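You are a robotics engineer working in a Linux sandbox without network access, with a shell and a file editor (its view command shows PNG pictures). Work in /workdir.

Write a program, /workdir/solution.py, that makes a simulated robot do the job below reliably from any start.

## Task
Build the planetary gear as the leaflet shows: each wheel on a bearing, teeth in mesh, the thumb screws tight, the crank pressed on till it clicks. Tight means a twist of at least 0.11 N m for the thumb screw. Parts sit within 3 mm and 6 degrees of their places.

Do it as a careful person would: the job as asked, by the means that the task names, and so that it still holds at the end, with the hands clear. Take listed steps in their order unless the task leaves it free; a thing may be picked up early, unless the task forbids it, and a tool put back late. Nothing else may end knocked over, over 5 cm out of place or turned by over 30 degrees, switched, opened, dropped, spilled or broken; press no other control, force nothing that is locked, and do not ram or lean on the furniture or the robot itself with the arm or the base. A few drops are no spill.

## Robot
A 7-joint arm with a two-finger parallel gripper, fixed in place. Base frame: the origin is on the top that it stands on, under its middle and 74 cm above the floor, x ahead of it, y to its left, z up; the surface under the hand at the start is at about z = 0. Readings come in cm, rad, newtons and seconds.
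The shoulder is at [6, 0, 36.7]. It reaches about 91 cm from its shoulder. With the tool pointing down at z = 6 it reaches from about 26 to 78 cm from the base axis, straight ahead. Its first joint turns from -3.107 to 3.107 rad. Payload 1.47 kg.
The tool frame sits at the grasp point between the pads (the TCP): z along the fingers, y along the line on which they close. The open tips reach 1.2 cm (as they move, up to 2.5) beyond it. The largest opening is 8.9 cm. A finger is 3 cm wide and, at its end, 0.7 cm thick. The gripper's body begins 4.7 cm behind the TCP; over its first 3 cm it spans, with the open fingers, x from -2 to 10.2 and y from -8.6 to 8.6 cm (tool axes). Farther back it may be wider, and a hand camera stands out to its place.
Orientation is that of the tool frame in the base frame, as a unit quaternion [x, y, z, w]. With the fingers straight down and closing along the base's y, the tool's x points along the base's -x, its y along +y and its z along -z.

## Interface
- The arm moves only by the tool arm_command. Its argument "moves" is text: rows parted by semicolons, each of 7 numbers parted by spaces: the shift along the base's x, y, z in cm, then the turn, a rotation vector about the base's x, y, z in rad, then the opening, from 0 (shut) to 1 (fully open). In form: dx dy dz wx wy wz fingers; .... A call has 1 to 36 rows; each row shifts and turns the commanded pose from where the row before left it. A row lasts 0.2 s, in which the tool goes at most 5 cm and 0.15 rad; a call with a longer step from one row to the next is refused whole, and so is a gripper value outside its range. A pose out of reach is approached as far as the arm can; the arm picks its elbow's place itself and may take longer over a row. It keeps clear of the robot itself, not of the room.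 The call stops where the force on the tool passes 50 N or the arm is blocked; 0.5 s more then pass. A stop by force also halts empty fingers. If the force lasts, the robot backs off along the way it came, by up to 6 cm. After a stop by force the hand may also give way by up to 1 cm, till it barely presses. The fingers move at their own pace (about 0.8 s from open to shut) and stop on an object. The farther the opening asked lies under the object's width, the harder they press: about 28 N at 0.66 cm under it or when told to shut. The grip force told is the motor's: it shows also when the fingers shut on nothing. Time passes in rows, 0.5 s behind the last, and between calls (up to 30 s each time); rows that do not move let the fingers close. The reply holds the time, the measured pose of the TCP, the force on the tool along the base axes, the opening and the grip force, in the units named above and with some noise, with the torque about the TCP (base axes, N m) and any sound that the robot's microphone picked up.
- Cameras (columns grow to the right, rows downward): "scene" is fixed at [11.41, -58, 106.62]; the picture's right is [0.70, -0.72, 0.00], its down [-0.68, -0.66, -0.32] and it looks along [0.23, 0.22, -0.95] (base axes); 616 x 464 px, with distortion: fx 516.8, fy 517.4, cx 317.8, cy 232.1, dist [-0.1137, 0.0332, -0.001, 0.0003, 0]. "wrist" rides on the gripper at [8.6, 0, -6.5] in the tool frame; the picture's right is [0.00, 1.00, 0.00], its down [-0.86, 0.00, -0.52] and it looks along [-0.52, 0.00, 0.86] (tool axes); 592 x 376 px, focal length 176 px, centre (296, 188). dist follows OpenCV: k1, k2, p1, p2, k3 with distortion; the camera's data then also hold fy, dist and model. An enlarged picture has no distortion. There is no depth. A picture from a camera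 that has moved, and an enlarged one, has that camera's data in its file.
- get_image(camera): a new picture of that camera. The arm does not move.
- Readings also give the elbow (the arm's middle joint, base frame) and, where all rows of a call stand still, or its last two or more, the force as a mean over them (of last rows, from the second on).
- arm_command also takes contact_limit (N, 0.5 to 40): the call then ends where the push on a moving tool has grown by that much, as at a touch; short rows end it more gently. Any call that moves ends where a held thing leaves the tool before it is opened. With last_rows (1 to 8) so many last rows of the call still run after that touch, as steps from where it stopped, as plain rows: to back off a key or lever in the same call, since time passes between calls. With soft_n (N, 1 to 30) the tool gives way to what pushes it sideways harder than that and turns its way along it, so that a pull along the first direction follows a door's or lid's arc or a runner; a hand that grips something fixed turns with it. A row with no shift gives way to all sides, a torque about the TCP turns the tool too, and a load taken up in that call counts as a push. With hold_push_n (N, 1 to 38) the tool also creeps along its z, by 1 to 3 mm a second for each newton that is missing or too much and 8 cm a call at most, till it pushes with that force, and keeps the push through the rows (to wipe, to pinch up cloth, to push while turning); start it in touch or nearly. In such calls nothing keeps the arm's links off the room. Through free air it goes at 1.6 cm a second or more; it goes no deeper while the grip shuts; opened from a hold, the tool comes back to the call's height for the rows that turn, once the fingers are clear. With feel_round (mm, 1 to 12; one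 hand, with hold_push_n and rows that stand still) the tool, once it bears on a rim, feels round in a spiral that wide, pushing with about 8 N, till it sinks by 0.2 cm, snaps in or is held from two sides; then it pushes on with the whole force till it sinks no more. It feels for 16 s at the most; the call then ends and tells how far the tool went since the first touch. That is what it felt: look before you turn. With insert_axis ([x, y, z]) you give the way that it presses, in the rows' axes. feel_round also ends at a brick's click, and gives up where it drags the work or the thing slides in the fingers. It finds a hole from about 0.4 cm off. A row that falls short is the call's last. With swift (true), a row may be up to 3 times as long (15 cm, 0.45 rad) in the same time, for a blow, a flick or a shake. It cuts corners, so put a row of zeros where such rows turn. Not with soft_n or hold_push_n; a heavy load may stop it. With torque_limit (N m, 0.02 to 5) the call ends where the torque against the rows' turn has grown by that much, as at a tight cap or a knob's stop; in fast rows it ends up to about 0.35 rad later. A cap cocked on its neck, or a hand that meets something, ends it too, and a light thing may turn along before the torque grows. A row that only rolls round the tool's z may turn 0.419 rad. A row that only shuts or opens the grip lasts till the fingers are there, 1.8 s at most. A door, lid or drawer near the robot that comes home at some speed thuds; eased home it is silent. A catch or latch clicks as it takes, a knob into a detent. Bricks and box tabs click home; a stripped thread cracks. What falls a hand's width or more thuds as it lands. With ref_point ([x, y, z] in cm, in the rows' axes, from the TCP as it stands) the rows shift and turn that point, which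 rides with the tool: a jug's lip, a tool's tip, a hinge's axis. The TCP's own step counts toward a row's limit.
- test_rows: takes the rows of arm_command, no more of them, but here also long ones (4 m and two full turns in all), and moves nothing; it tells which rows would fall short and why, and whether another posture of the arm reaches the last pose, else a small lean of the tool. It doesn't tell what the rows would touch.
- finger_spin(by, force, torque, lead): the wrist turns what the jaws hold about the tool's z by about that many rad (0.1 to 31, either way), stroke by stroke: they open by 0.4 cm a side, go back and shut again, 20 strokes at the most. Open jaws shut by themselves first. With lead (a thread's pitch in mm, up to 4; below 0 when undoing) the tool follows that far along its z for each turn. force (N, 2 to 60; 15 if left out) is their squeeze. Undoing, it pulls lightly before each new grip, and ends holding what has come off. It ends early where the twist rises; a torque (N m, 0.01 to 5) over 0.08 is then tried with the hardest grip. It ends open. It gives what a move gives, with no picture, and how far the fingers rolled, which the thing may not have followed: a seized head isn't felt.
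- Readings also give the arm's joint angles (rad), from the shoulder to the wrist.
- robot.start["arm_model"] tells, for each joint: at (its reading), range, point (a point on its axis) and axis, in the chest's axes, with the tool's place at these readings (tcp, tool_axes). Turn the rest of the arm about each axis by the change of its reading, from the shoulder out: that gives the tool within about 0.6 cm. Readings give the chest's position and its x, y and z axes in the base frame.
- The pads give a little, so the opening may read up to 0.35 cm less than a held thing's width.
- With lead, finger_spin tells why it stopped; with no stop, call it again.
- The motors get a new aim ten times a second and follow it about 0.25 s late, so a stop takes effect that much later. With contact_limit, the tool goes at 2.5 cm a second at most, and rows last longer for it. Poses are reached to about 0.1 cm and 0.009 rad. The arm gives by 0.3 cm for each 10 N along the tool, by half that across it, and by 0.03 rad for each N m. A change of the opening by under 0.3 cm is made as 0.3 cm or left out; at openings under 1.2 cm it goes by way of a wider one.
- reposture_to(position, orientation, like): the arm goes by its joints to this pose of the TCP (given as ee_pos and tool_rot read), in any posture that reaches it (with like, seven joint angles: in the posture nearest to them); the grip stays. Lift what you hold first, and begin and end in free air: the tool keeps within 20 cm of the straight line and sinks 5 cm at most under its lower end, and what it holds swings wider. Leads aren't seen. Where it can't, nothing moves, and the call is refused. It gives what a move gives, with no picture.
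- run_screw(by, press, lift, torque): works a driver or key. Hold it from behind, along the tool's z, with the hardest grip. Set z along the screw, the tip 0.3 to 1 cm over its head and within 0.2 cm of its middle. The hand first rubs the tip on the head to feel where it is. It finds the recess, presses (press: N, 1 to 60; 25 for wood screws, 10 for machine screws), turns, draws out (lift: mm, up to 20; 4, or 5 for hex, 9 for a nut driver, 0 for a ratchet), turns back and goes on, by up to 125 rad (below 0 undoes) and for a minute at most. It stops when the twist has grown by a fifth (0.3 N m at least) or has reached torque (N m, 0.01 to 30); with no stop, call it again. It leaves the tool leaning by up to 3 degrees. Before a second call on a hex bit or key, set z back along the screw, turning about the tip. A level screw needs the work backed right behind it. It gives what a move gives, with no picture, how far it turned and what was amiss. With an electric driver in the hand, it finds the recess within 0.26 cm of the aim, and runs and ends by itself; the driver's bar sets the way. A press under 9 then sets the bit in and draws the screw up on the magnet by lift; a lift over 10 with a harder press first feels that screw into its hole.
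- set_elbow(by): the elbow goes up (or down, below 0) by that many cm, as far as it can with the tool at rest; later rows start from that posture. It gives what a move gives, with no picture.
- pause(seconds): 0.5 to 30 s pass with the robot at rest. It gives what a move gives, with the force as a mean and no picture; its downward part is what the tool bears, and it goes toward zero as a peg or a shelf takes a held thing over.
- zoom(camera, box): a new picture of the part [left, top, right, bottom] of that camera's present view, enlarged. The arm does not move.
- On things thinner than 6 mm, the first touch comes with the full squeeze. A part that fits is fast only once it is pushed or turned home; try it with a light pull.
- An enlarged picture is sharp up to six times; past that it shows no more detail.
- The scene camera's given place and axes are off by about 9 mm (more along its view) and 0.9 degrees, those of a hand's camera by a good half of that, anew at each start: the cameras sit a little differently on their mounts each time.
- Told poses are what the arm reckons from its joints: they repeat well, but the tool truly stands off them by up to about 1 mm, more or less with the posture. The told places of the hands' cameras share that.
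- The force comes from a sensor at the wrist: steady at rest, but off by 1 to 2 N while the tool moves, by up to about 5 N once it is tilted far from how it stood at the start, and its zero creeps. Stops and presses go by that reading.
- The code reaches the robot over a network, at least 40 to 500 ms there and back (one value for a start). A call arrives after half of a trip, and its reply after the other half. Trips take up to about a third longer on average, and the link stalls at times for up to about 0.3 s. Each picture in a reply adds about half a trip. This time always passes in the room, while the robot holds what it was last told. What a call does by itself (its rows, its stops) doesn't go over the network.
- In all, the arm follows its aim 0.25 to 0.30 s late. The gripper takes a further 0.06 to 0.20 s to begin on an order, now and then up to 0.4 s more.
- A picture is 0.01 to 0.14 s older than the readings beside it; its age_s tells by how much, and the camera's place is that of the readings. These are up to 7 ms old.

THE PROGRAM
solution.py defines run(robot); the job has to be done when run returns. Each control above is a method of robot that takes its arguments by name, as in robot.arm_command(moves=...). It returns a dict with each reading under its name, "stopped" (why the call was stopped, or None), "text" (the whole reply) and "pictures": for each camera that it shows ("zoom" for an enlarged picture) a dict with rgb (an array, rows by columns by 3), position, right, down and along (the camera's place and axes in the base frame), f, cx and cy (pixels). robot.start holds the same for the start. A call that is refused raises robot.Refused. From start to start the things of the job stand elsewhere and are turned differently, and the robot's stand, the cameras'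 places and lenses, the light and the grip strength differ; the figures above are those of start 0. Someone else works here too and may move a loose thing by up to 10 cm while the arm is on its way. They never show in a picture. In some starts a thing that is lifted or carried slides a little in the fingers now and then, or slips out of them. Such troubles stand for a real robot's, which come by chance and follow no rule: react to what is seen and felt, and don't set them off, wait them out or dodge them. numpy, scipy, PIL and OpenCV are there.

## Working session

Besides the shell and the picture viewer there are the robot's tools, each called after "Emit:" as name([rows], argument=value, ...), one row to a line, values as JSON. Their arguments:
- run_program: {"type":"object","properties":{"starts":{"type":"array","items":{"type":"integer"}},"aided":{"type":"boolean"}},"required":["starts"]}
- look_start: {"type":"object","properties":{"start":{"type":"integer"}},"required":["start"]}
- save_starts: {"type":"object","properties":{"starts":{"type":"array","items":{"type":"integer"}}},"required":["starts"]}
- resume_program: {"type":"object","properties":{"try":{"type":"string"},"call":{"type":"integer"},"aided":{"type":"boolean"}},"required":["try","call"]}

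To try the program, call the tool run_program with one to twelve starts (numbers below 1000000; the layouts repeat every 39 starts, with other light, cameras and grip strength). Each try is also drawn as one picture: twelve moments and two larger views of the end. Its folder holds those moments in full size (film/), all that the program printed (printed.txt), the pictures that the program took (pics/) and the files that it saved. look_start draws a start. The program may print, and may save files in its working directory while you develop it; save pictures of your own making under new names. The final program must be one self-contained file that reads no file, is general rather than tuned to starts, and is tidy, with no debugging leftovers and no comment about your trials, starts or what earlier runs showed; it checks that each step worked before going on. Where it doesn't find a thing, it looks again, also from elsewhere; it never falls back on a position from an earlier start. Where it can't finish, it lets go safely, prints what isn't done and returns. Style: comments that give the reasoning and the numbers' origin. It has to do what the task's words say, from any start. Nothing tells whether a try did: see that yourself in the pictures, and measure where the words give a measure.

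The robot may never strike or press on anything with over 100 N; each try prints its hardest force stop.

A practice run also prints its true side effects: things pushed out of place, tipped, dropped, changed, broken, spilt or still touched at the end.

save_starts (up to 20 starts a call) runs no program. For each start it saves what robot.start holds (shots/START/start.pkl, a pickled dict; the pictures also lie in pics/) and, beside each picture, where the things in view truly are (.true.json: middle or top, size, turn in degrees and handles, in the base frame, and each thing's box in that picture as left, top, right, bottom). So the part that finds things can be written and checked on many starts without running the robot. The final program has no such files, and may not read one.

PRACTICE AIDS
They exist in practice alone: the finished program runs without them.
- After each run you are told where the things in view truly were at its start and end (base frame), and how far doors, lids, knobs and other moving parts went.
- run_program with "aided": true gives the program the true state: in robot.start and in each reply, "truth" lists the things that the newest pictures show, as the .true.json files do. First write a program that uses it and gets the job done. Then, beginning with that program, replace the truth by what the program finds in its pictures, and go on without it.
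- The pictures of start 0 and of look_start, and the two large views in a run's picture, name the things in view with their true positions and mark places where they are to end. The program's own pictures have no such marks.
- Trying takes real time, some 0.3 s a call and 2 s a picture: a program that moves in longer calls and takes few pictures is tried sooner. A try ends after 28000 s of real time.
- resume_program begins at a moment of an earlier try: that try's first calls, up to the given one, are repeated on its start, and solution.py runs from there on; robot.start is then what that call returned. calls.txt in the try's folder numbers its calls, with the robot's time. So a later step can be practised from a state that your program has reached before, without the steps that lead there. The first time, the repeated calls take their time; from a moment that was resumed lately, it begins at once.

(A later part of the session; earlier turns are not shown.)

View /workdir/v/a.png

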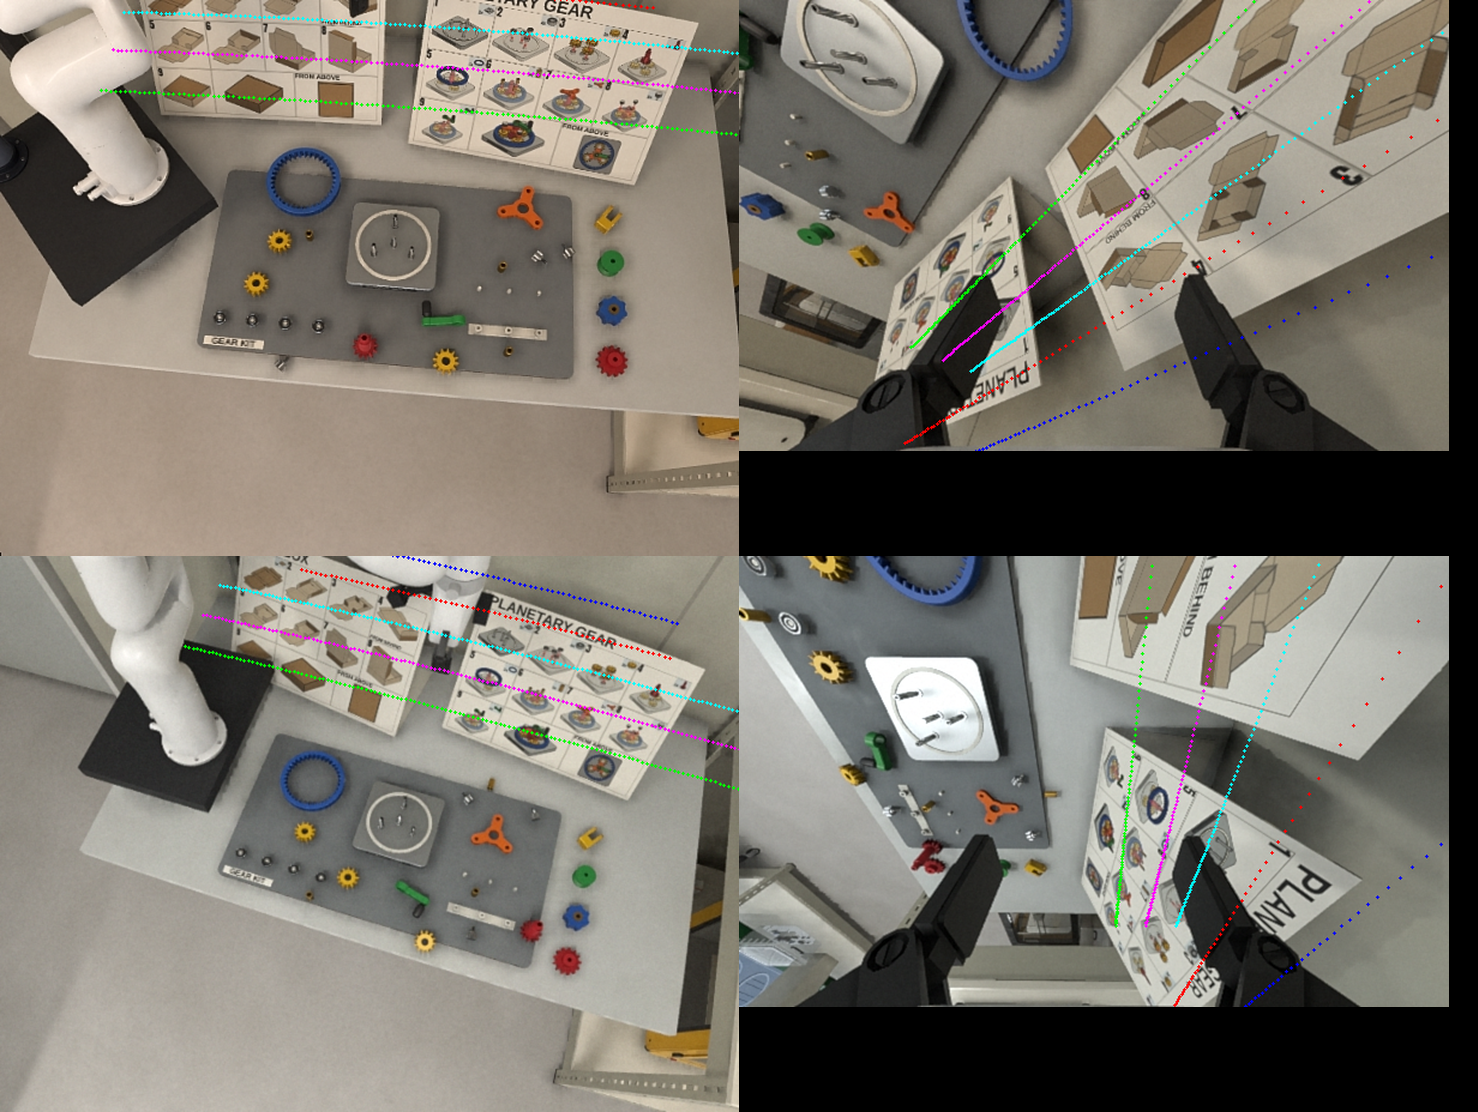

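```bash
cd /workdir; ls; wc -l src/*.py; cat src/10_head.py src/20_kit.py src/30_arm.py
```

```text
__pycache__
build.sh
dev
mont.py
pics
runs
shots
sol.py
solution.py
src
src_v016
src_v017
src_v020
src_v021
start0
v
   109 src/10_head.py
   104 src/20_kit.py
   245 src/30_arm.py
   178 src/40_view.py
    88 src/45_findkit.py
   177 src/46_survey.py
   348 src/47_measure.py
    76 src/50_map.py
   150 src/55_grasps.py
   278 src/60_job.py
   195 src/70_handle.py
   230 src/72_fetch.py
   195 src/75_fit.py
   207 src/80_build.py
    12 src/90_run.py
  2592 total
"""Builds the planetary gear of the leaflet from its loose parts.

Lengths are in cm, angles in rad, forces in N. A pose is a 4 x 4 matrix in the base frame.
The sizes of the kit and of the hand were measured in enlarged pictures; where things lie
is always taken from the pictures of the present run.
"""
import collections
import functools
import itertools

import cv2
import numpy as np
from scipy.optimize import least_squares, minimize
from scipy.spatial import ConvexHull
from scipy.spatial.transform import Rotation

X, Y, Z = np.eye(3)
PI = np.pi
inv = np.linalg.inv
norm = np.linalg.norm
rad = np.radians


class Trouble(Exception):
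    """A step did not work; the message says what was seen or felt."""


class Hopeless(Trouble):
    """A trouble that another try would not mend."""


def note(*items):
    pass


# ---------------------------------------------------------------- poses

def shift(*offset):
    T = np.eye(4)
    T[:3, 3] = np.ravel(offset)
    return T


def turn(vector):
    T = np.eye(4)
    T[:3, :3] = cv2.Rodrigues(np.asarray(vector, float))[0]
    return T


def twist(six):
    """A small move given as three shifts and a rotation vector."""
    return shift(six[:3]) @ turn(six[3:6])


def about(point, vector):
    return shift(point) @ turn(vector) @ shift(-np.asarray(point))


def apply(T, points):
    return np.asarray(points, float) @ T[:3, :3].T + T[:3, 3]


def rotvec(T):
    return Rotation.from_matrix(T[:3, :3]).as_rotvec()


def first(items):
    return items[0]


def second(items):
    return items[1]


def unit(v):
    return v / max(norm(v), 1e-9)


def wrap(angle, period=2 * PI):
    return (angle + period / 2) % period - period / 2


def heading(v):
    return np.arctan2(v[1], v[0])


def polar(radius, angle, z=0.0):
    angle = np.asarray(angle, float)
    return np.stack([radius * np.cos(angle), radius * np.sin(angle), z + 0 * angle], -1)


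def angles(n, period=2 * PI):
    return np.arange(n) * period / n


def slant(T):
    """Angle between the z axis of a pose and the vertical."""
    return np.arccos(np.clip(T[2, 2], -1, 1))


def swing(a, b):
    """Rotation vector of the shortest turn from direction a to direction b."""
    axis = np.cross(a, b)
    return unit(axis) * np.arctan2(norm(axis), np.dot(a, b))


DOWN = turn(PI * Y)  # the tool with its fingers straight down


# ---------------------------------------------------------------- the kit
# Kit frame: origin on the table under the centre pin, x along the mat towards the screw
# rack, y towards the single planet pin and the leaflets.

MAT = (-31.0, 31.0, -20.0, 13.0)       # x from, x to, y from, y to
MAT_TOP = 0.8
TABLE_EDGE = -24.0
PLATE, PLATE_TOP = (-7.5, 7.5, -7.5, 7.5), 2.8
TRACK_RADII, TRACK_TOP = (5.8, 6.4), 3.0   # the white track that carries the ring gear
PIN_ANGLES = rad([90, 210, 330])
PINS = polar(3.6, PIN_ANGLES)          # pitch radii of sun and planet: 2 x 12 teeth x 3 mm / 2
PIN_TOP, PIN_HOLE = 6.64, 0.25
CENTRE_PIN_TOP = 6.1
COLLAR_TOP = 3.05                      # the bearings rest on a collar round each pin
BEARING_PEGS = [(x, -15.0) for x in (-27.5, -22.0, -16.5, -11.0)]
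SPACER_PEGS = [(x, -6.0) for x in (15.0, 20.0, 25.0)]
RACK = (13.5, 26.5, -13.9, -12.1)
RACK_SOCKETS = [(x, -13.0) for x in (15.0, 20.0, 25.0)]
RACK_TOP, RACK_BOSS = 1.94, 0.6        # height and radius of a socket
LABEL = (-29.9, -19.7, -19.5, -17.9)
LEAFLET_FOOT = (15.5, 23.0)            # the leaflets stand no nearer; farther off they do not hinder
# The plate under the robot, in the base frame: from and to along x, y and z.
STAND = ((-15, 15), (-13.5, 23), (0, 10.5))


def prism(outline, low, high):
    outline = np.asarray(outline, float)[:, :2]
    return np.vstack([np.c_[outline, np.full(len(outline), z)] for z in (low, high)])


def cylinder(radius, low, high, centre=(0, 0), sides=32):
    return prism(polar(radius, angles(sides))[:, :2] + np.asarray(centre)[:2], low, high)


def turned(profile, centre=(0, 0)):
    """A convex body of revolution from its (radius, height) corners."""
    return np.vstack([polar(radius, angles(32), z) + (*centre, 0) for radius, z in profile])


def block(box, low, high):
    x0, x1, y0, y1 = box
    return prism([(x0, y0), (x1, y0), (x1, y1), (x0, y1)], low, high)


def edges_of(box, low, high):
    x0, x1, y0, y1 = box
    return [block(side, low, high) for side in ((x0, x1, y0, y0), (x0, x1, y1, y1), (x0, x0, y0, y1), (x1, x1, y0, y1))]


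def inside(box, points, margin=0.0):
    x, y = points[..., 0], points[..., 1]
    return ((x > box[0] - margin) & (x < box[1] + margin)
            & (y > box[2] - margin) & (y < box[3] + margin))


def wheel():
    """A 12-tooth wheel with a tooth along x; the teeth end in roofs that guide them into mesh."""
    flank = [(1.4, 0.23), (1.7, 0.26), (1.9, 0.21), (2.1, 0.06)]
    tooth = np.vstack([prism(flank + [(r, -w) for r, w in flank], 0.25, 1.15),
                       block((1.4, 2.08, -0.03, 0.03), 0, 1.4)])
    return [cylinder(1.48, 0, 1.4)] + [apply(turn(a * Z), tooth) for a in angles(12)]


def spoke(length, half_width, low, high):
    return np.vstack([block((0, length, -half_width, half_width), low, high),
                      cylinder(half_width, low, high, (length, 0))])


# Each part is a union of convex pieces, in a frame at the middle of its underside, z up.
SHAPES = {
    "bearing": [cylinder(1.1, 0, 0.7)],
    "planet": wheel(),
    "sun": wheel() + [cylinder(1.0, 1.4, 5.35), turned([(0.71, 5.35), (0.71, 6.36), (0.6, 6.6)])],
    "ring": [cylinder(6.56, 0, 1.6, sides=72)],
    "spacer": [turned([(0.61, 0), (0.655, 0.04), (0.655, 2.17), (0.61, 2.21)])],
    "carrier": [cylinder(1.83, 0.03, 0.77)] + [apply(turn(a * Z), spoke(3.6, 1.03, 0.03, 0.77))
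                                               for a in angles(3)],
    "screw": [cylinder(0.22, 0, 1.25), cylinder(0.6, 1.25, 1.5), cylinder(0.95, 1.5, 2.52)],
    "crank": [turned([(1.17, 0), (1.3, 0.14), (1.3, 1.13), (1.17, 1.27)]),
              np.vstack([block((0, 4.95, -0.69, 0.69), 0.14, 1.13), block((0, 4.95, -0.55, 0.55), 0, 1.27)]),
              turned([(0.74, 0), (0.88, 0.14), (0.88, 1.13), (0.74, 1.27)], (4.95, 0))],
}
# The crank's knob is black, so it is no part of the green outline.
KNOB = [cylinder(0.47, 1.27, 1.55, (4.95, 0)),
        turned([(0.47, 1.55), (0.76, 1.95), (0.76, 3.84), (0.58, 4.12)], (4.95, 0))]
RING_WALL = (5.1, 6.55)                    # from the tips of its teeth to its outside
SOLIDS = dict(SHAPES, crank=SHAPES["crank"] + KNOB, ring=[
    prism([polar(r, a + s * PI / 36) for r in RING_WALL for s in (-1, 1)], 0, 1.6) for a in angles(36)])
SOLIDS["base"] = ([block(PLATE, MAT_TOP, PLATE_TOP), cylinder(0.42, PLATE_TOP, CENTRE_PIN_TOP)]
                  + [cylinder(0.42, PLATE_TOP, PIN_TOP, pin) for pin in PINS]
                  + [apply(turn(a * Z), block((*TRACK_RADII, -0.6, 0.6), PLATE_TOP, TRACK_TOP)) for a in angles(36)])
PEGS = ([cylinder(0.35, MAT_TOP, 2.1, at) for at in BEARING_PEGS + SPACER_PEGS]
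        + [cylinder(0.78, MAT_TOP, 1.4, at) for at in BEARING_PEGS])
PLANET_POCKET = 1.13                       # radius of the hole in its underside
SHAFT = [cylinder(1.0, 3.9, 5.35), SHAPES["sun"][-1]]   # what shows of the sun above the carrier
SCREW_TOP, SCREW_RIM = 2.52, 0.925         # the rim runs midway through the knurl
LEAD_IN, THREAD = 0.58, 0.52               # a screw sinks so far into its pin, then turns down so far
PITCH = 0.08
SEAL = (0.605, 0.914)                      # radii of the dark ring on a bearing's face
# Hue of the coloured parts in degrees, and how far it may be off.
HUES = {"planet": (44, 11), "sun": (356, 14), "ring": (221, 25), "spacer": (40, 15),
        "carrier": (20, 11), "crank": (130, 30)}


# ---------------------------------------------------------------- the hand and the arm

FULL_OPENING = 8.88
PAD_HALF, PAD_CORNER = 1.5, 0.1
# The hand camera as it is meant to sit: place in the tool frame; right, down and along.
CAMERA = shift(8.63, 0, -6.44) @ turn(-0.5439 * Y) @ turn(PI / 2 * Z)


def tip_reach(opening):
    """How far the finger tips lie beyond the TCP: they swing on links of 6.3 cm."""
    return 2.5 - 6.3 + np.sqrt(6.3 ** 2 - (opening / 2 - 0.6) ** 2)


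def box_points(x, y, z, spacing):
    axes = [np.linspace(a, b, int(abs(b - a) / spacing) + 2) for a, b in (x, y, z)]
    grid = np.stack(np.meshgrid(*axes, indexing="ij"), -1)
    shell = np.ones(grid.shape[:3], bool)
    shell[1:-1, 1:-1, 1:-1] = False
    return grid[shell]


@functools.lru_cache(maxsize=None)
def finger_pieces(opening):
    """Points on the pad, its backing and its link, for both fingers, in the tool frame."""
    y, tip = opening / 2, tip_reach(opening)
    pad = box_points((-PAD_HALF, PAD_HALF), (y, y + 0.75), (tip - 3.9, tip), 0.4)
    centre = np.c_[np.sign(pad[:, 0]) * (PAD_HALF - PAD_CORNER), pad[:, 1],
                   np.full(len(pad), tip - PAD_CORNER)]
    corner = (abs(pad[:, 0]) > PAD_HALF - PAD_CORNER) & (pad[:, 2] > tip - PAD_CORNER)
    out = (pad - centre)[corner]
    pad[corner] = centre[corner] + out * np.minimum(1, PAD_CORNER / norm(out, axis=1))[:, None]
    backing = box_points((-0.95, 0.95), (y + 0.75, y + 1.4), (tip - 4.9, tip - 1.05), 0.5)
    elbow = [np.interp(opening, (0, 4.4, FULL_OPENING), v) for v in ((5, 7, 8.4), (-3.7, -4.9, -6.9))]
    link = np.vstack([np.linspace((x, y + 1.5, tip - 4.1), (x, *elbow), 10) for x in (-0.8, 0, 0.8)])
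    return [piece * [1, side, 1] for side in (1, -1) for piece in (pad, backing, link)]


@functools.lru_cache(maxsize=None)
def hand_points(opening):
    """Points on the fingers, and on the rest of the hand, in the tool frame."""
    body = np.vstack([box_points((-2.3, 2.3), (-5.1, 5.1), (-8, -4.6), 1.5),
                      box_points((-3.8, 3.8), (-5.1, 5.1), (-25, -9), 2.5),
                      box_points((6.7, 10.3), (-1.6, 1.6), (-9.2, -5.2), 1.5),
                      box_points((-5.9, -3.5), (-2.2, 2.2), (-12, -7.7), 1.5)])
    return np.vstack(finger_pieces(opening)), body


class Kinematics:
    """The arm's joints, from robot.start["arm_model"]."""

    def __init__(self, start):
        model = start["arm_model"]
        self.at = np.array(model["at"])
        self.range = np.array(model["range"])
        self.points = np.array(model["point"]) + start["chest position"]
        self.axes = np.array([unit(np.array(a, float)) for a in model["axis"]])
        self.tool = told_pose(start)
        self.shoulder = self.points[0]
        self.hand_length = abs((self.tool[:3, 3] - self.points[5]) @ self.tool[:3, 2])

    def forward(self, q):
        """The tool's pose, and a point and the axis of each joint."""
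        R, t = np.eye(3), np.zeros(3)
        points, axes = np.empty((7, 3)), np.empty((7, 3))
        for i in range(7):
            points[i], axes[i] = R @ self.points[i] + t, R @ self.axes[i]
            R = R @ cv2.Rodrigues(self.axes[i] * (q[i] - self.at[i]))[0]
            t = points[i] - R @ self.points[i]
        T = shift(t)
        T[:3, :3] = R
        return T @ self.tool, points, axes

    def inverse(self, T):
        """Joint angles with the elbow straight up and some room to every limit, or None."""
        wrist = T[:3, 3] - self.hand_length * T[:3, 2] - self.shoulder
        if norm(wrist) > 72.5:   # upper arm, forearm and wrist offset in line
            return None
        q = np.array([heading(wrist), 0.6, 0, 1.8, 0, 0.8, 0])
        D = inv(self.forward(q)[0]) @ T
        q[6] = np.arctan2(D[1, 0] - D[0, 1], D[0, 0] + D[1, 1])
        free = [0, 1, 3, 4, 5, 6]
        for tolerance in np.geomspace(0.02, 0.5, 40):   # with the wrist straight it converges slowly
            now, points, axes = self.forward(q)
            spin = cv2.Rodrigues(T[:3, :3] @ now[:3, :3].T)[0].ravel()
            error = np.r_[T[:3, 3] - now[:3, 3], 25 * spin]
            if norm(error) < tolerance:
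                q[[4, 6]] = wrap(q[[4, 6]])
                spare = np.minimum(q - self.range[:, 0], self.range[:, 1] - q).min()
                # Under 0.5 rad at the elbow the arm is all but stretched and cannot correct.
                return q if spare > 0.06 and q[3] > 0.5 else None
            J = np.r_[np.cross(axes, now[:3, 3] - points).T, 25 * axes.T][:, free]
            step = J.T @ np.linalg.solve(J @ J.T + np.eye(6), error)
            q[free] += step * min(1, 0.4 / abs(step).max())
        return None

    def link_points(self, q):
        """Points under the forearm and the wrist; the wrist's motor stands out by 8 cm."""
        _, p, _ = self.forward(q)
        spine = np.vstack([np.linspace(p[3], p[4], 8), np.linspace(p[5], p[6], 4)])
        around = np.vstack([polar(8, angles(16), -3.5), polar(5.3, angles(12), -6.5), polar(2.6, angles(6), -8)])
        return (spine[:, None] + around).reshape(-1, 3)


def told_pose(reply):
    T = shift(reply["ee_pos"])
    T[:3, :3] = Rotation.from_quat(reply["tool_rot"]).as_matrix()
    return T


LET_SLIP = "left the tool"   # in the robot's words for a stop


class Arm:
    """The robot's controls, in poses and widths."""

    def __init__(self, robot):
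        self.robot = robot
        self.reply = robot.start
        self.kin = Kinematics(robot.start)
        self.asked = FULL_OPENING
        self.bias = np.zeros(6)       # what the camera's told place adds to the tool's
        self.mount = np.zeros(6)      # how the camera truly sits on its told place
        self.gains = np.ones(3)       # white balance of the hand camera
        self.clicks = 0               # how many the microphone has picked up

    @property
    def pose(self):
        T = told_pose(self.reply)
        return shift(self.bias[:3]) @ about(T[:3, 3], self.bias[3:]) @ T

    @property
    def position(self):
        return self.pose[:3, 3]

    @property
    def joints(self):
        return np.array(self.reply["joint angles"])

    @property
    def opening(self):
        return self.reply["opening"]

    @property
    def force(self):
        return np.array(self.reply["contact_force"])

    def rows(self, steps, **options):
        """Runs steps of (shift, rotation vector); returns why the arm stopped, or None."""
        fingers = float(np.clip(self.asked / FULL_OPENING, 0, 1))
        for at in range(0, len(steps), 36):
            text = ";".join(" ".join(f"{v:.4f}" for v in (*step, fingers))
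                            for step in steps[at:at + 36])
            self.reply = self.robot.arm_command(moves=text, **options)
            self.clicks += any(sound in str(self.reply.get("heard")) for sound in ("click", "snap"))
            if self.reply["stopped"]:
                return self.reply["stopped"]
        return None

    def follow(self, poses, stride=4.5, **options):
        """Goes through the poses, `stride` cm and 0.14 rad a row at most."""
        steps, last = [], self.pose
        for T in poses:
            move, spin = T[:3, 3] - last[:3, 3], rotvec(T @ inv(last))
            count = int(max(norm(move) / stride, norm(spin) / 0.14)) + 1
            steps += [np.r_[move, spin] / count] * count
            last = T
        return self.rows(steps, **options)

    def move(self, T, stride=3.0):
        stopped = self.follow([T], stride)
        if stopped and LET_SLIP in stopped and self.asked > 0:   # open fingers left what they pressed on
            stopped = self.follow([T], stride)
        if stopped:
            raise Trouble(f"a move was stopped: {stopped}")

    def settle(self, T):
        """Goes to T and takes out what is left of the error; the joints stick within 0.6 mm."""
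        for _ in range(3):
            self.move(T)
            if norm(T[:3, 3] - self.position) < 0.07 and norm(rotvec(T @ inv(self.pose))) < 0.008:
                break
        if norm(T[:3, 3] - self.position) > 0.3:
            raise Trouble("the arm falls short of a pose")

    def probe(self, T, limit, stride=0.4):
        """Goes to T slowly, till the push grows by `limit`; tells whether it touched."""
        return bool(self.follow([T], stride, contact_limit=limit))

    def loading_step(self, down):
        """Under load the arm springs mostly about its shoulder, so outwards as well as up, and
        would drag the base along. This step of the aim adds load and no side force."""
        lever = self.position - self.kin.shoulder
        return down * np.r_[0.8 * lever[2] * lever[:2] / (lever[:2] @ lever[:2]), -1]

    def lift(self, by, stride=1.5):
        self.move(shift(0, 0, by) @ self.pose, stride)

    def grip(self, width):
        if width != self.asked:
            self.asked = width
            self.rows([np.zeros(6)])

    def rest(self):
        self.rows([np.zeros(6)] * 2)

    def roll(self, angle, stride, **options):
        """Turns the upright hand clockwise as seen from above, `stride` rad a row at most."""
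        count = int(abs(angle) / stride) + 1
        return self.rows([np.r_[0, 0, 0, -angle / count * Z]] * count, **options)

    def reposture(self, T, q):
        """Goes to T by the joints, in the posture nearest to q; tells whether there was a way."""
        told = about(T[:3, 3], -self.bias[3:]) @ T
        try:
            self.reply = self.robot.reposture_to(
                position=(told[:3, 3] - self.bias[:3]).tolist(),
                orientation=Rotation.from_matrix(told[:3, :3]).as_quat().tolist(), like=q.tolist())
        except self.robot.Refused:
            return False
        return True

    def camera(self, T=None):
        """A view without a picture: what the hand camera would see with the tool at T."""
        lens = dict(self.robot.start["pictures"]["wrist"])
        told = (self.pose if T is None else T) @ CAMERA
        lens.update(right=told[:3, 0], down=told[:3, 1], along=told[:3, 2], position=told[:3, 3])
        return View(lens, self.mount)

    def fingers_in(self, view):
        return silhouette(view, self.pose, finger_pieces(round(self.opening, 1)))

    def zoom(self, box):
        picture = self.robot.zoom(camera="wrist", box=[int(round(v)) for v in box])["pictures"]["zoom"]
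        return View(picture, self.mount, self.gains)

    def look(self, points):
        """An enlarged picture that holds the points; six times is the most that is sharp."""
        wide = self.camera()
        pixels = wide.project(points)
        low, high = pixels.min(0), pixels.max(0)
        size = wide.size * np.clip(((high - low + 4) / wide.size).max(), 1 / 6, 1)
        middle = np.clip((low + high) / 2, size / 2, wide.size - size / 2)
        return self.zoom(np.r_[middle - size / 2, middle + size / 2])
```

```bash
cd /workdir; cat src/60_job.py
```

```text
# ---------------------------------------------------------------- getting about and looking

class Workplace:
    """The arm at the table: knows the kit's frame and the obstacles, travels and takes views."""

    def __init__(self, robot):
        self.robot = robot
        self.arm = Arm(robot)
        self.kit = self.fixed = self.maps = None
        self.base = None     # the kit frame as the base plate has it: the plate lies loose on the mat
        self.things = []     # every loose thing seen, as Thing
        self.built = [Thing("base", np.eye(4))]   # the parts in their places, in the plate's frame
        self.refuted = []    # kinds and places of patches that proved to be no such part
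        self.held = None     # the part in the hand, as Thing with its pose in the tool frame

    def set_kit(self, kit, leaflet_foot=lambda x: np.full(len(x), LEAFLET_FOOT[0])):
        self.kit = self.base = kit
        self.fixed = Heights(kit, leaflet_foot)

    def heights(self, without=None):
        heights = self.fixed.copy()
        for frame, things in ((np.eye(4), self.things), (self.base, self.built)):
            for thing in things:
                if thing is not without:
                    heights.add(frame @ thing.pose, thing.solid)
        return heights

    def posture(self, T, heights):
        """Joint angles for T with the forearm clear of the room, or None."""
        q = self.arm.kin.inverse(T)
        if q is None or heights.gap(self.arm.kin.link_points(q), 1.0) < 1.5:
            return None
        return q

    def bulk(self):
        """Points on the hand and on what it holds, in the tool frame."""
        load = [self.held.points[::5]] if self.held else []
        return np.vstack([*hand_points(round(self.arm.opening, 1)), *load])

    def way_to(self, goal, q):
        """Poses from here to the goal as the joints would go to q, and how many of them only roll.

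        Rows that roll far get shared out among the wrist's joints, which twists the arm."""
        arm = self.arm
        start, q0 = arm.pose, arm.joints
        roll = q[6] - q0[6] if abs(q[6] - q0[6]) > 2.2 else 0
        rolled = [start @ turn(a * Z) for a in np.linspace(0, roll, 1 + int(abs(roll) / 0.3))]
        start, q0 = rolled[-1], q0 + roll * np.eye(7)[6]
        shares = np.linspace(0, 1, 2 + int(max(norm(goal[:3, 3] - start[:3, 3]) / 4, abs(q - q0).max() / 0.13)))
        way = [arm.kin.forward(q0 + s * (q - q0))[0] for s in shares]
        off = start[:3, 3] - way[0][:3, 3], goal[:3, 3] - way[-1][:3, 3]
        for s, T in zip(shares, way):   # the joint model is 0.6 cm off: bend the way to its ends
            T[:3, 3] += (1 - s) * off[0] + s * off[1]
            T[2, 3] = (1 - s) * start[2, 3] + s * goal[2, 3]
        return rolled + way[1:-1] + [goal], len(rolled) - 1

    def travel(self, goal):
        """Up as far as the way needs, across, and down to the goal."""
        arm, heights, bulk = self.arm, self.heights(), self.bulk()
        q = arm.kin.inverse(goal)
        if q is None:
            raise Trouble("a pose is out of reach")
        way, rolls = self.way_to(goal, q)
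        # Any loose thing may have been moved into the way, so the hand crosses above them all.
        loose = max([thing.points[:, 2].max() for thing in self.things], default=PATCHES["sun"][1]) + 0.7
        for floor in np.arange(min(arm.position[2], goal[2, 3]), 55, 1.0):
            raised = [shift(0, 0, max(0, floor - T[2, 3])) @ T for T in way]
            if all(apply(T, bulk)[:, 2].min() > loose and heights.lets_pass(T, bulk) for T in raised):
                break
        else:
            raise Trouble("no free way for the hand")
        if rolls:
            if floor > arm.position[2]:
                arm.move(raised[0], 4.5)
            if arm.reposture(raised[rolls], np.r_[arm.joints[:6], q[6]]):
                raised = raised[rolls:]
        stopped = arm.follow(raised if raised[0][2, 3] > arm.position[2] + 0.2 else raised[1:])
        if stopped:
            raise Trouble(f"the way was cut short: {stopped}")
        above = arm.kin.inverse(raised[-1])
        if (norm(arm.position - raised[-1][:3, 3]) > 0.5 or norm(rotvec(goal @ inv(arm.pose))) > 0.04
                or abs(arm.joints - (q if above is None else above)).max() > 0.7):
            self.right_posture(raised[-1], q, heights)
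        if norm(arm.position - goal[:3, 3]) > 0.25 and arm.probe(goal, 8):
            arm.move(raised[-1])
            raise Trouble("the hand met something on its way down")

    def right_posture(self, T, q, heights):
        """Sets a drifted elbow or wrist right, above T: told poses repeat only in like postures, and a
        low elbow could strike something. Where the arm finds no way at once, it goes in stages."""
        arm = self.arm
        for rise, stages in ((5, 1), (12, 1), (12, 5), (20, 5)):
            high = shift(0, 0, rise) @ T
            arm.move(shift(0, 0, high[2, 3] - arm.position[2]) @ arm.pose, 4.5)
            aim = arm.kin.inverse(high)
            postures = np.linspace(arm.joints, q if aim is None else aim, stages + 1)[1:]
            poses = [arm.kin.forward(between)[0] for between in postures[:-1]] + [high]
            if (all(heights.lets_pass(shift(0, 0, -3) @ P, self.bulk()) for P in poses)
                    and all(map(arm.reposture, poses, postures))):
                break
        arm.move(shift(0, 0, arm.position[2] - T[2, 3]) @ T)
        arm.move(T)

    def view_from(self, eyes, points):
        """Brings the camera to one of the eyes, the first if it is no harder to reach, with the
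        points in sight above the fingers. Tells whether one would do."""
        arm, heights, options = self.arm, self.heights(), []
        for order, eye in enumerate(eyes):
            bearing = heading(eye - arm.kin.shoulder)
            now = -wrap(heading(arm.pose[:3, 1]) + PI / 2 - bearing)   # about the last joint's angle
            options += [(order + abs(roll - now) + max(0, abs(roll) - 2) + 6 * abs(lean), eye, bearing, roll, lean)
                        for roll in np.r_[now, np.arange(-2.75, 2.8, 0.25)] for lean in (0, 0.25, -0.25, 0.5)]
        for _, eye, bearing, roll, lean in sorted(options, key=first):
            T = turn(bearing * Z) @ turn(-lean * Y) @ turn((PI - roll) * Z) @ DOWN
            T[:3, 3] = eye - T[:3, :3] @ CAMERA[:3, 3]
            view = arm.camera(T)
            pixels = view.project(points)
            if (view.holds(pixels, 6).all() and pixels[:, 1].max() < view.centre[1] + 25
                    and heights.lets_pass(T, self.bulk()) and self.posture(T, heights) is not None):
                self.travel(T)
                return True
        return False

    def find_kit(self):
        """Wide pictures tell roughly where the kit is, and closer looks confirm it. Failing that,
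        the hand goes high up for new pictures, straight on and to either side."""
        arm, pictures = self.arm, self.robot.start["pictures"].values()
        bearing = heading(arm.position - arm.kin.shoulder)
        for aside in (0, 0.7, -0.7, 1.4, -1.4, 0):
            frames = [found for picture in pictures for found in rough_kit_frames(View(picture))]
            for _, frame in sorted(frames, key=first, reverse=True)[:2]:
                self.set_kit(frame)
                try:
                    self.centre_on_base()
                    return self.calibrate()
                except Trouble as trouble:
                    print(f"base plate: {trouble}")
            arm.lift(max(0.5, 36 - arm.position[2]), 4.5)
            self.travel(shift(arm.kin.shoulder + polar(42, bearing + aside, 8)) @ turn((bearing + aside + PI) * Z) @ DOWN)
            pictures = [self.robot.get_image(camera=name)["pictures"][name] for name in ("scene", "wrist")]
        raise Trouble("the base plate was not found")

    def centre_on_base(self):
        around = apply(self.kit, polar(11, angles(12), TRACK_TOP))
        # From this height the fingers clear the leaflets, even if the kit is not where it seems.
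        if not self.view_from([apply(self.kit, (x, -3, LEAFLET_TOP + 11)) for x in (6, 0, -6)], around):
            raise Trouble("its likely place is out of sight")
        view, cell, box = self.arm.look(around), 0.1, (-12, 12, -12, 12)
        light, _ = view.from_above(view.pale, self.kit, box, TRACK_TOP, cell)
        off = abs(norm(plane_grid((-7.5, 7.55, -7.5, 7.55), 0, cell), axis=-1) - np.mean(TRACK_RADII))
        track, beside = off < 0.3, (off > 0.4) & (off < 0.8)
        score = cv2.filter2D(light, -1, (track / track.sum() - beside / beside.sum()).astype(np.float32))
        row, column = np.unravel_index(score.argmax(), score.shape)
        frame = self.kit @ shift(box[0] + column * cell, box[2] + row * cell, 0)
        x, share = fit_edges([(view, view.pale, track_curves, 0.03)], lambda x: level(frame, x), np.zeros(4),
                             np.array([1, 1, 1, 0.01]), (8, 5, 3, 2))
        if share < 0.5:
            raise Trouble("its track is not at the likely place")
        self.set_kit(frame @ shift(x[0], x[1], 0))

    def calibrate(self):
        """Fits the camera's seat on the hand, and the kit's pose, to views of the base plate.

        Views with the wrist rolled fix the seat sideways, leaning ones fix it along the fingers,
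        and views with the plate off to one side tell the camera's roll from the kit's."""
        arm, views, biases = self.arm, [], []
        centre = apply(self.kit, (0, 0, 4.0))
        bearing = heading(centre - arm.kin.shoulder)
        around = apply(self.kit, np.vstack([polar(7.4, angles(12), TRACK_TOP), PINS + PIN_TOP * Z]))
        for roll, lean, aside, distance in ((0, 0.45, 0, 10), (0, 0, 7, 10), (0, 0, -7, 10), (0, -0.3, 0, 12),
                                            (1.1, 0, 5, 9), (2.2, 0, -3, 10), (-1.1, 0, -5, 9), (-2.2, 0, 3, 10)):
            T = (shift(centre) @ turn((bearing + PI - roll) * Z) @ DOWN @ turn(lean * Y)
                 @ shift(-1, aside, -distance))
            self.travel(T)
            arm.rest()
            views.append(arm.look(around))
            tool, told = views[-1].told @ inv(CAMERA), told_pose(arm.reply)
            biases.append(np.r_[tool[:3, 3] - told[:3, 3], rotvec(tool @ inv(told))])
        arm.bias = np.mean(biases, 0)
        mount, kit, share = fit_camera(views, self.kit)
        if share < 0.5:
            raise Trouble("the hand camera could not be calibrated on it")
        grey = np.median(np.vstack([v.picture["rgb"][::4, ::4].reshape(-1, 3) for v in views]), 0)
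        arm.gains = grey.mean() / grey   # mat and plate fill these pictures, and both are grey
        arm.mount = mount
        self.set_kit(kit)
        self.maps = Survey(kit)

    def picture_of(self, points, height, aside=np.zeros(3)):
        """An enlarged picture of the points from about `height` above them, or None."""
        middle = points.mean(0) + aside
        inward = unit((self.arm.kin.shoulder - middle) * [1, 1, 0])
        eyes = [middle + (height + up) * Z + back * inward
                for up, back in ((0, 0), (0, -4), (0, 4), (5, 0), (5, -7), (5, 7), (10, 0), (5, 14), (10, 24))]
        return self.arm.look(points) if self.view_from(eyes, points) else None

    def picture_beside(self, points):
        """A second picture from 7 cm aside, which gives the depth, or None."""
        eye, (x, y) = self.arm.camera().eye, self.arm.pose[:3, :2].T
        x = unit(x * [1, 1, 0])
        eyes = [eye + 7 * way + up * Z for up in (0, 5) for way in (x, y, -y, -x)]
        return self.arm.look(points) if self.view_from(eyes, points) else None

    def survey(self, tiles, aside=np.zeros(3)):
        """Looks over the tiles, and takes what is in them for patches yet to be measured."""
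        self.arm.grip(FULL_OPENING)
        for tile in tiles:
            view = self.picture_of(apply(self.kit, block(tile, 0, 2)), 27, aside)
            if view:
                self.maps.add(tile, view, self.base, self.built[1:])

        def seen(thing):
            return any(inside(tile, apply(inv(self.kit), thing.middle)) for tile in tiles)

        patches = [patch for patch in self.maps.things() if seen(patch)]
        for patch in patches:
            for kind, point in self.refuted:
                patch.merit *= 0.25 if kind == patch.kind and norm((patch.middle - point)[:2]) < 1.5 else 1
        self.things = [thing for thing in self.things if not seen(thing)] + patches
        note("survey", tiles, patches)

    def survey_round(self, point, radius):
        at = apply(inv(self.kit), point)
        self.survey([tile for tile in TILES if inside(tile, at, radius)])

    def cover_alike(self, view, kind, near):
        """Covers the built parts in a view that could be taken for a loose one of that kind."""
        for part in self.built:
            if part.kind in ALIKE.get(kind, {kind}) and inside(PLATE, apply(inv(self.base), near), 5):
                mask = silhouette(view, self.base @ part.pose, part.solid)
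                view.cover |= cv2.dilate(mask, disc(0.15 * view.scale(near)))

    def views_round(self, kind, near, radius, height):
        """Pictures of a place from all round it, 40 degrees aslant, for a part of that kind."""
        around = near + np.vstack([polar(radius, angles(8)), [2 * Z]])
        views = list(filter(None, (self.picture_of(around, height, polar(0.8 * height, a)) for a in angles(5))))
        for view in views:
            self.cover_alike(view, kind, near)
        return views

    def examine(self, thing, thorough=False):
        """Measures a thing in two close views; a steel part that does not show well from above is
        looked at from all round if need be. Tells whether it is the part it was taken for."""
        size = np.ptp(np.vstack(SOLIDS[thing.kind]), axis=0)
        radius = max(*size[:2], 0.6 * size[2], 2.4) / 2 + (2.2 if thing.kind == "crank" else 1.2)
        near = thing.middle if thing.measured else np.r_[thing.middle[:2], floors_near(self.kit, thing.middle, 0).max() + 0.8]
        around = near + np.vstack([polar(radius, angles(8)), [0.7 * size[2] * Z]])
        self.arm.grip(FULL_OPENING)
        views = [self.picture_of(around, max(15, 11 + 1.5 * radius))]
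        views += [views[0] and self.picture_beside(around)]
        for view in filter(None, views):
            self.cover_alike(view, thing.kind, near)
        pose, grade = measure(thing.kind, views, near, self.kit) if all(views) else (None, 0)
        if thing.kind == "bearing" and grade < 0.74:
            views = self.views_round("bearing", near, radius, 12)
            pose, grade = tilted_bearing(views, near, self.kit)
        if thing.kind == "screw" and grade < 0.62 and thorough:
            views = self.views_round("screw", near + Z, 3.2, 13)
            pose, grade = Knurl(views, near).search_askew(near) if len(views) > 2 else (None, 0)
        note("examine", thing.kind, grade, pose, thing, views)
        # True parts grade 0.75 or more; a doubtful patch has to do as well.
        thing.measured = grade > (0.62 if thing.merit > 0.3 else 0.74) and not any(
            part.kind == thing.kind and norm((self.base @ part.pose - pose)[:3, 3]) < 1 for part in self.built)
        if not thing.measured:
            thing.merit = 0
            self.refuted.append((thing.kind, near))
            return False
        thing.pose, thing.solid, thing.merit = pose, SOLIDS[thing.kind], 1.0

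        def stands_for_it(other):
            if other.kind == thing.kind:
                return norm((other.middle - thing.middle)[:2]) < 0.4 * size[:2].max()
            return not other.measured and thing.kind != "ring" and thing.distance(other.middle) < 0.3

        self.things = [other for other in self.things if other is thing or not stands_for_it(other)]
        return True
```

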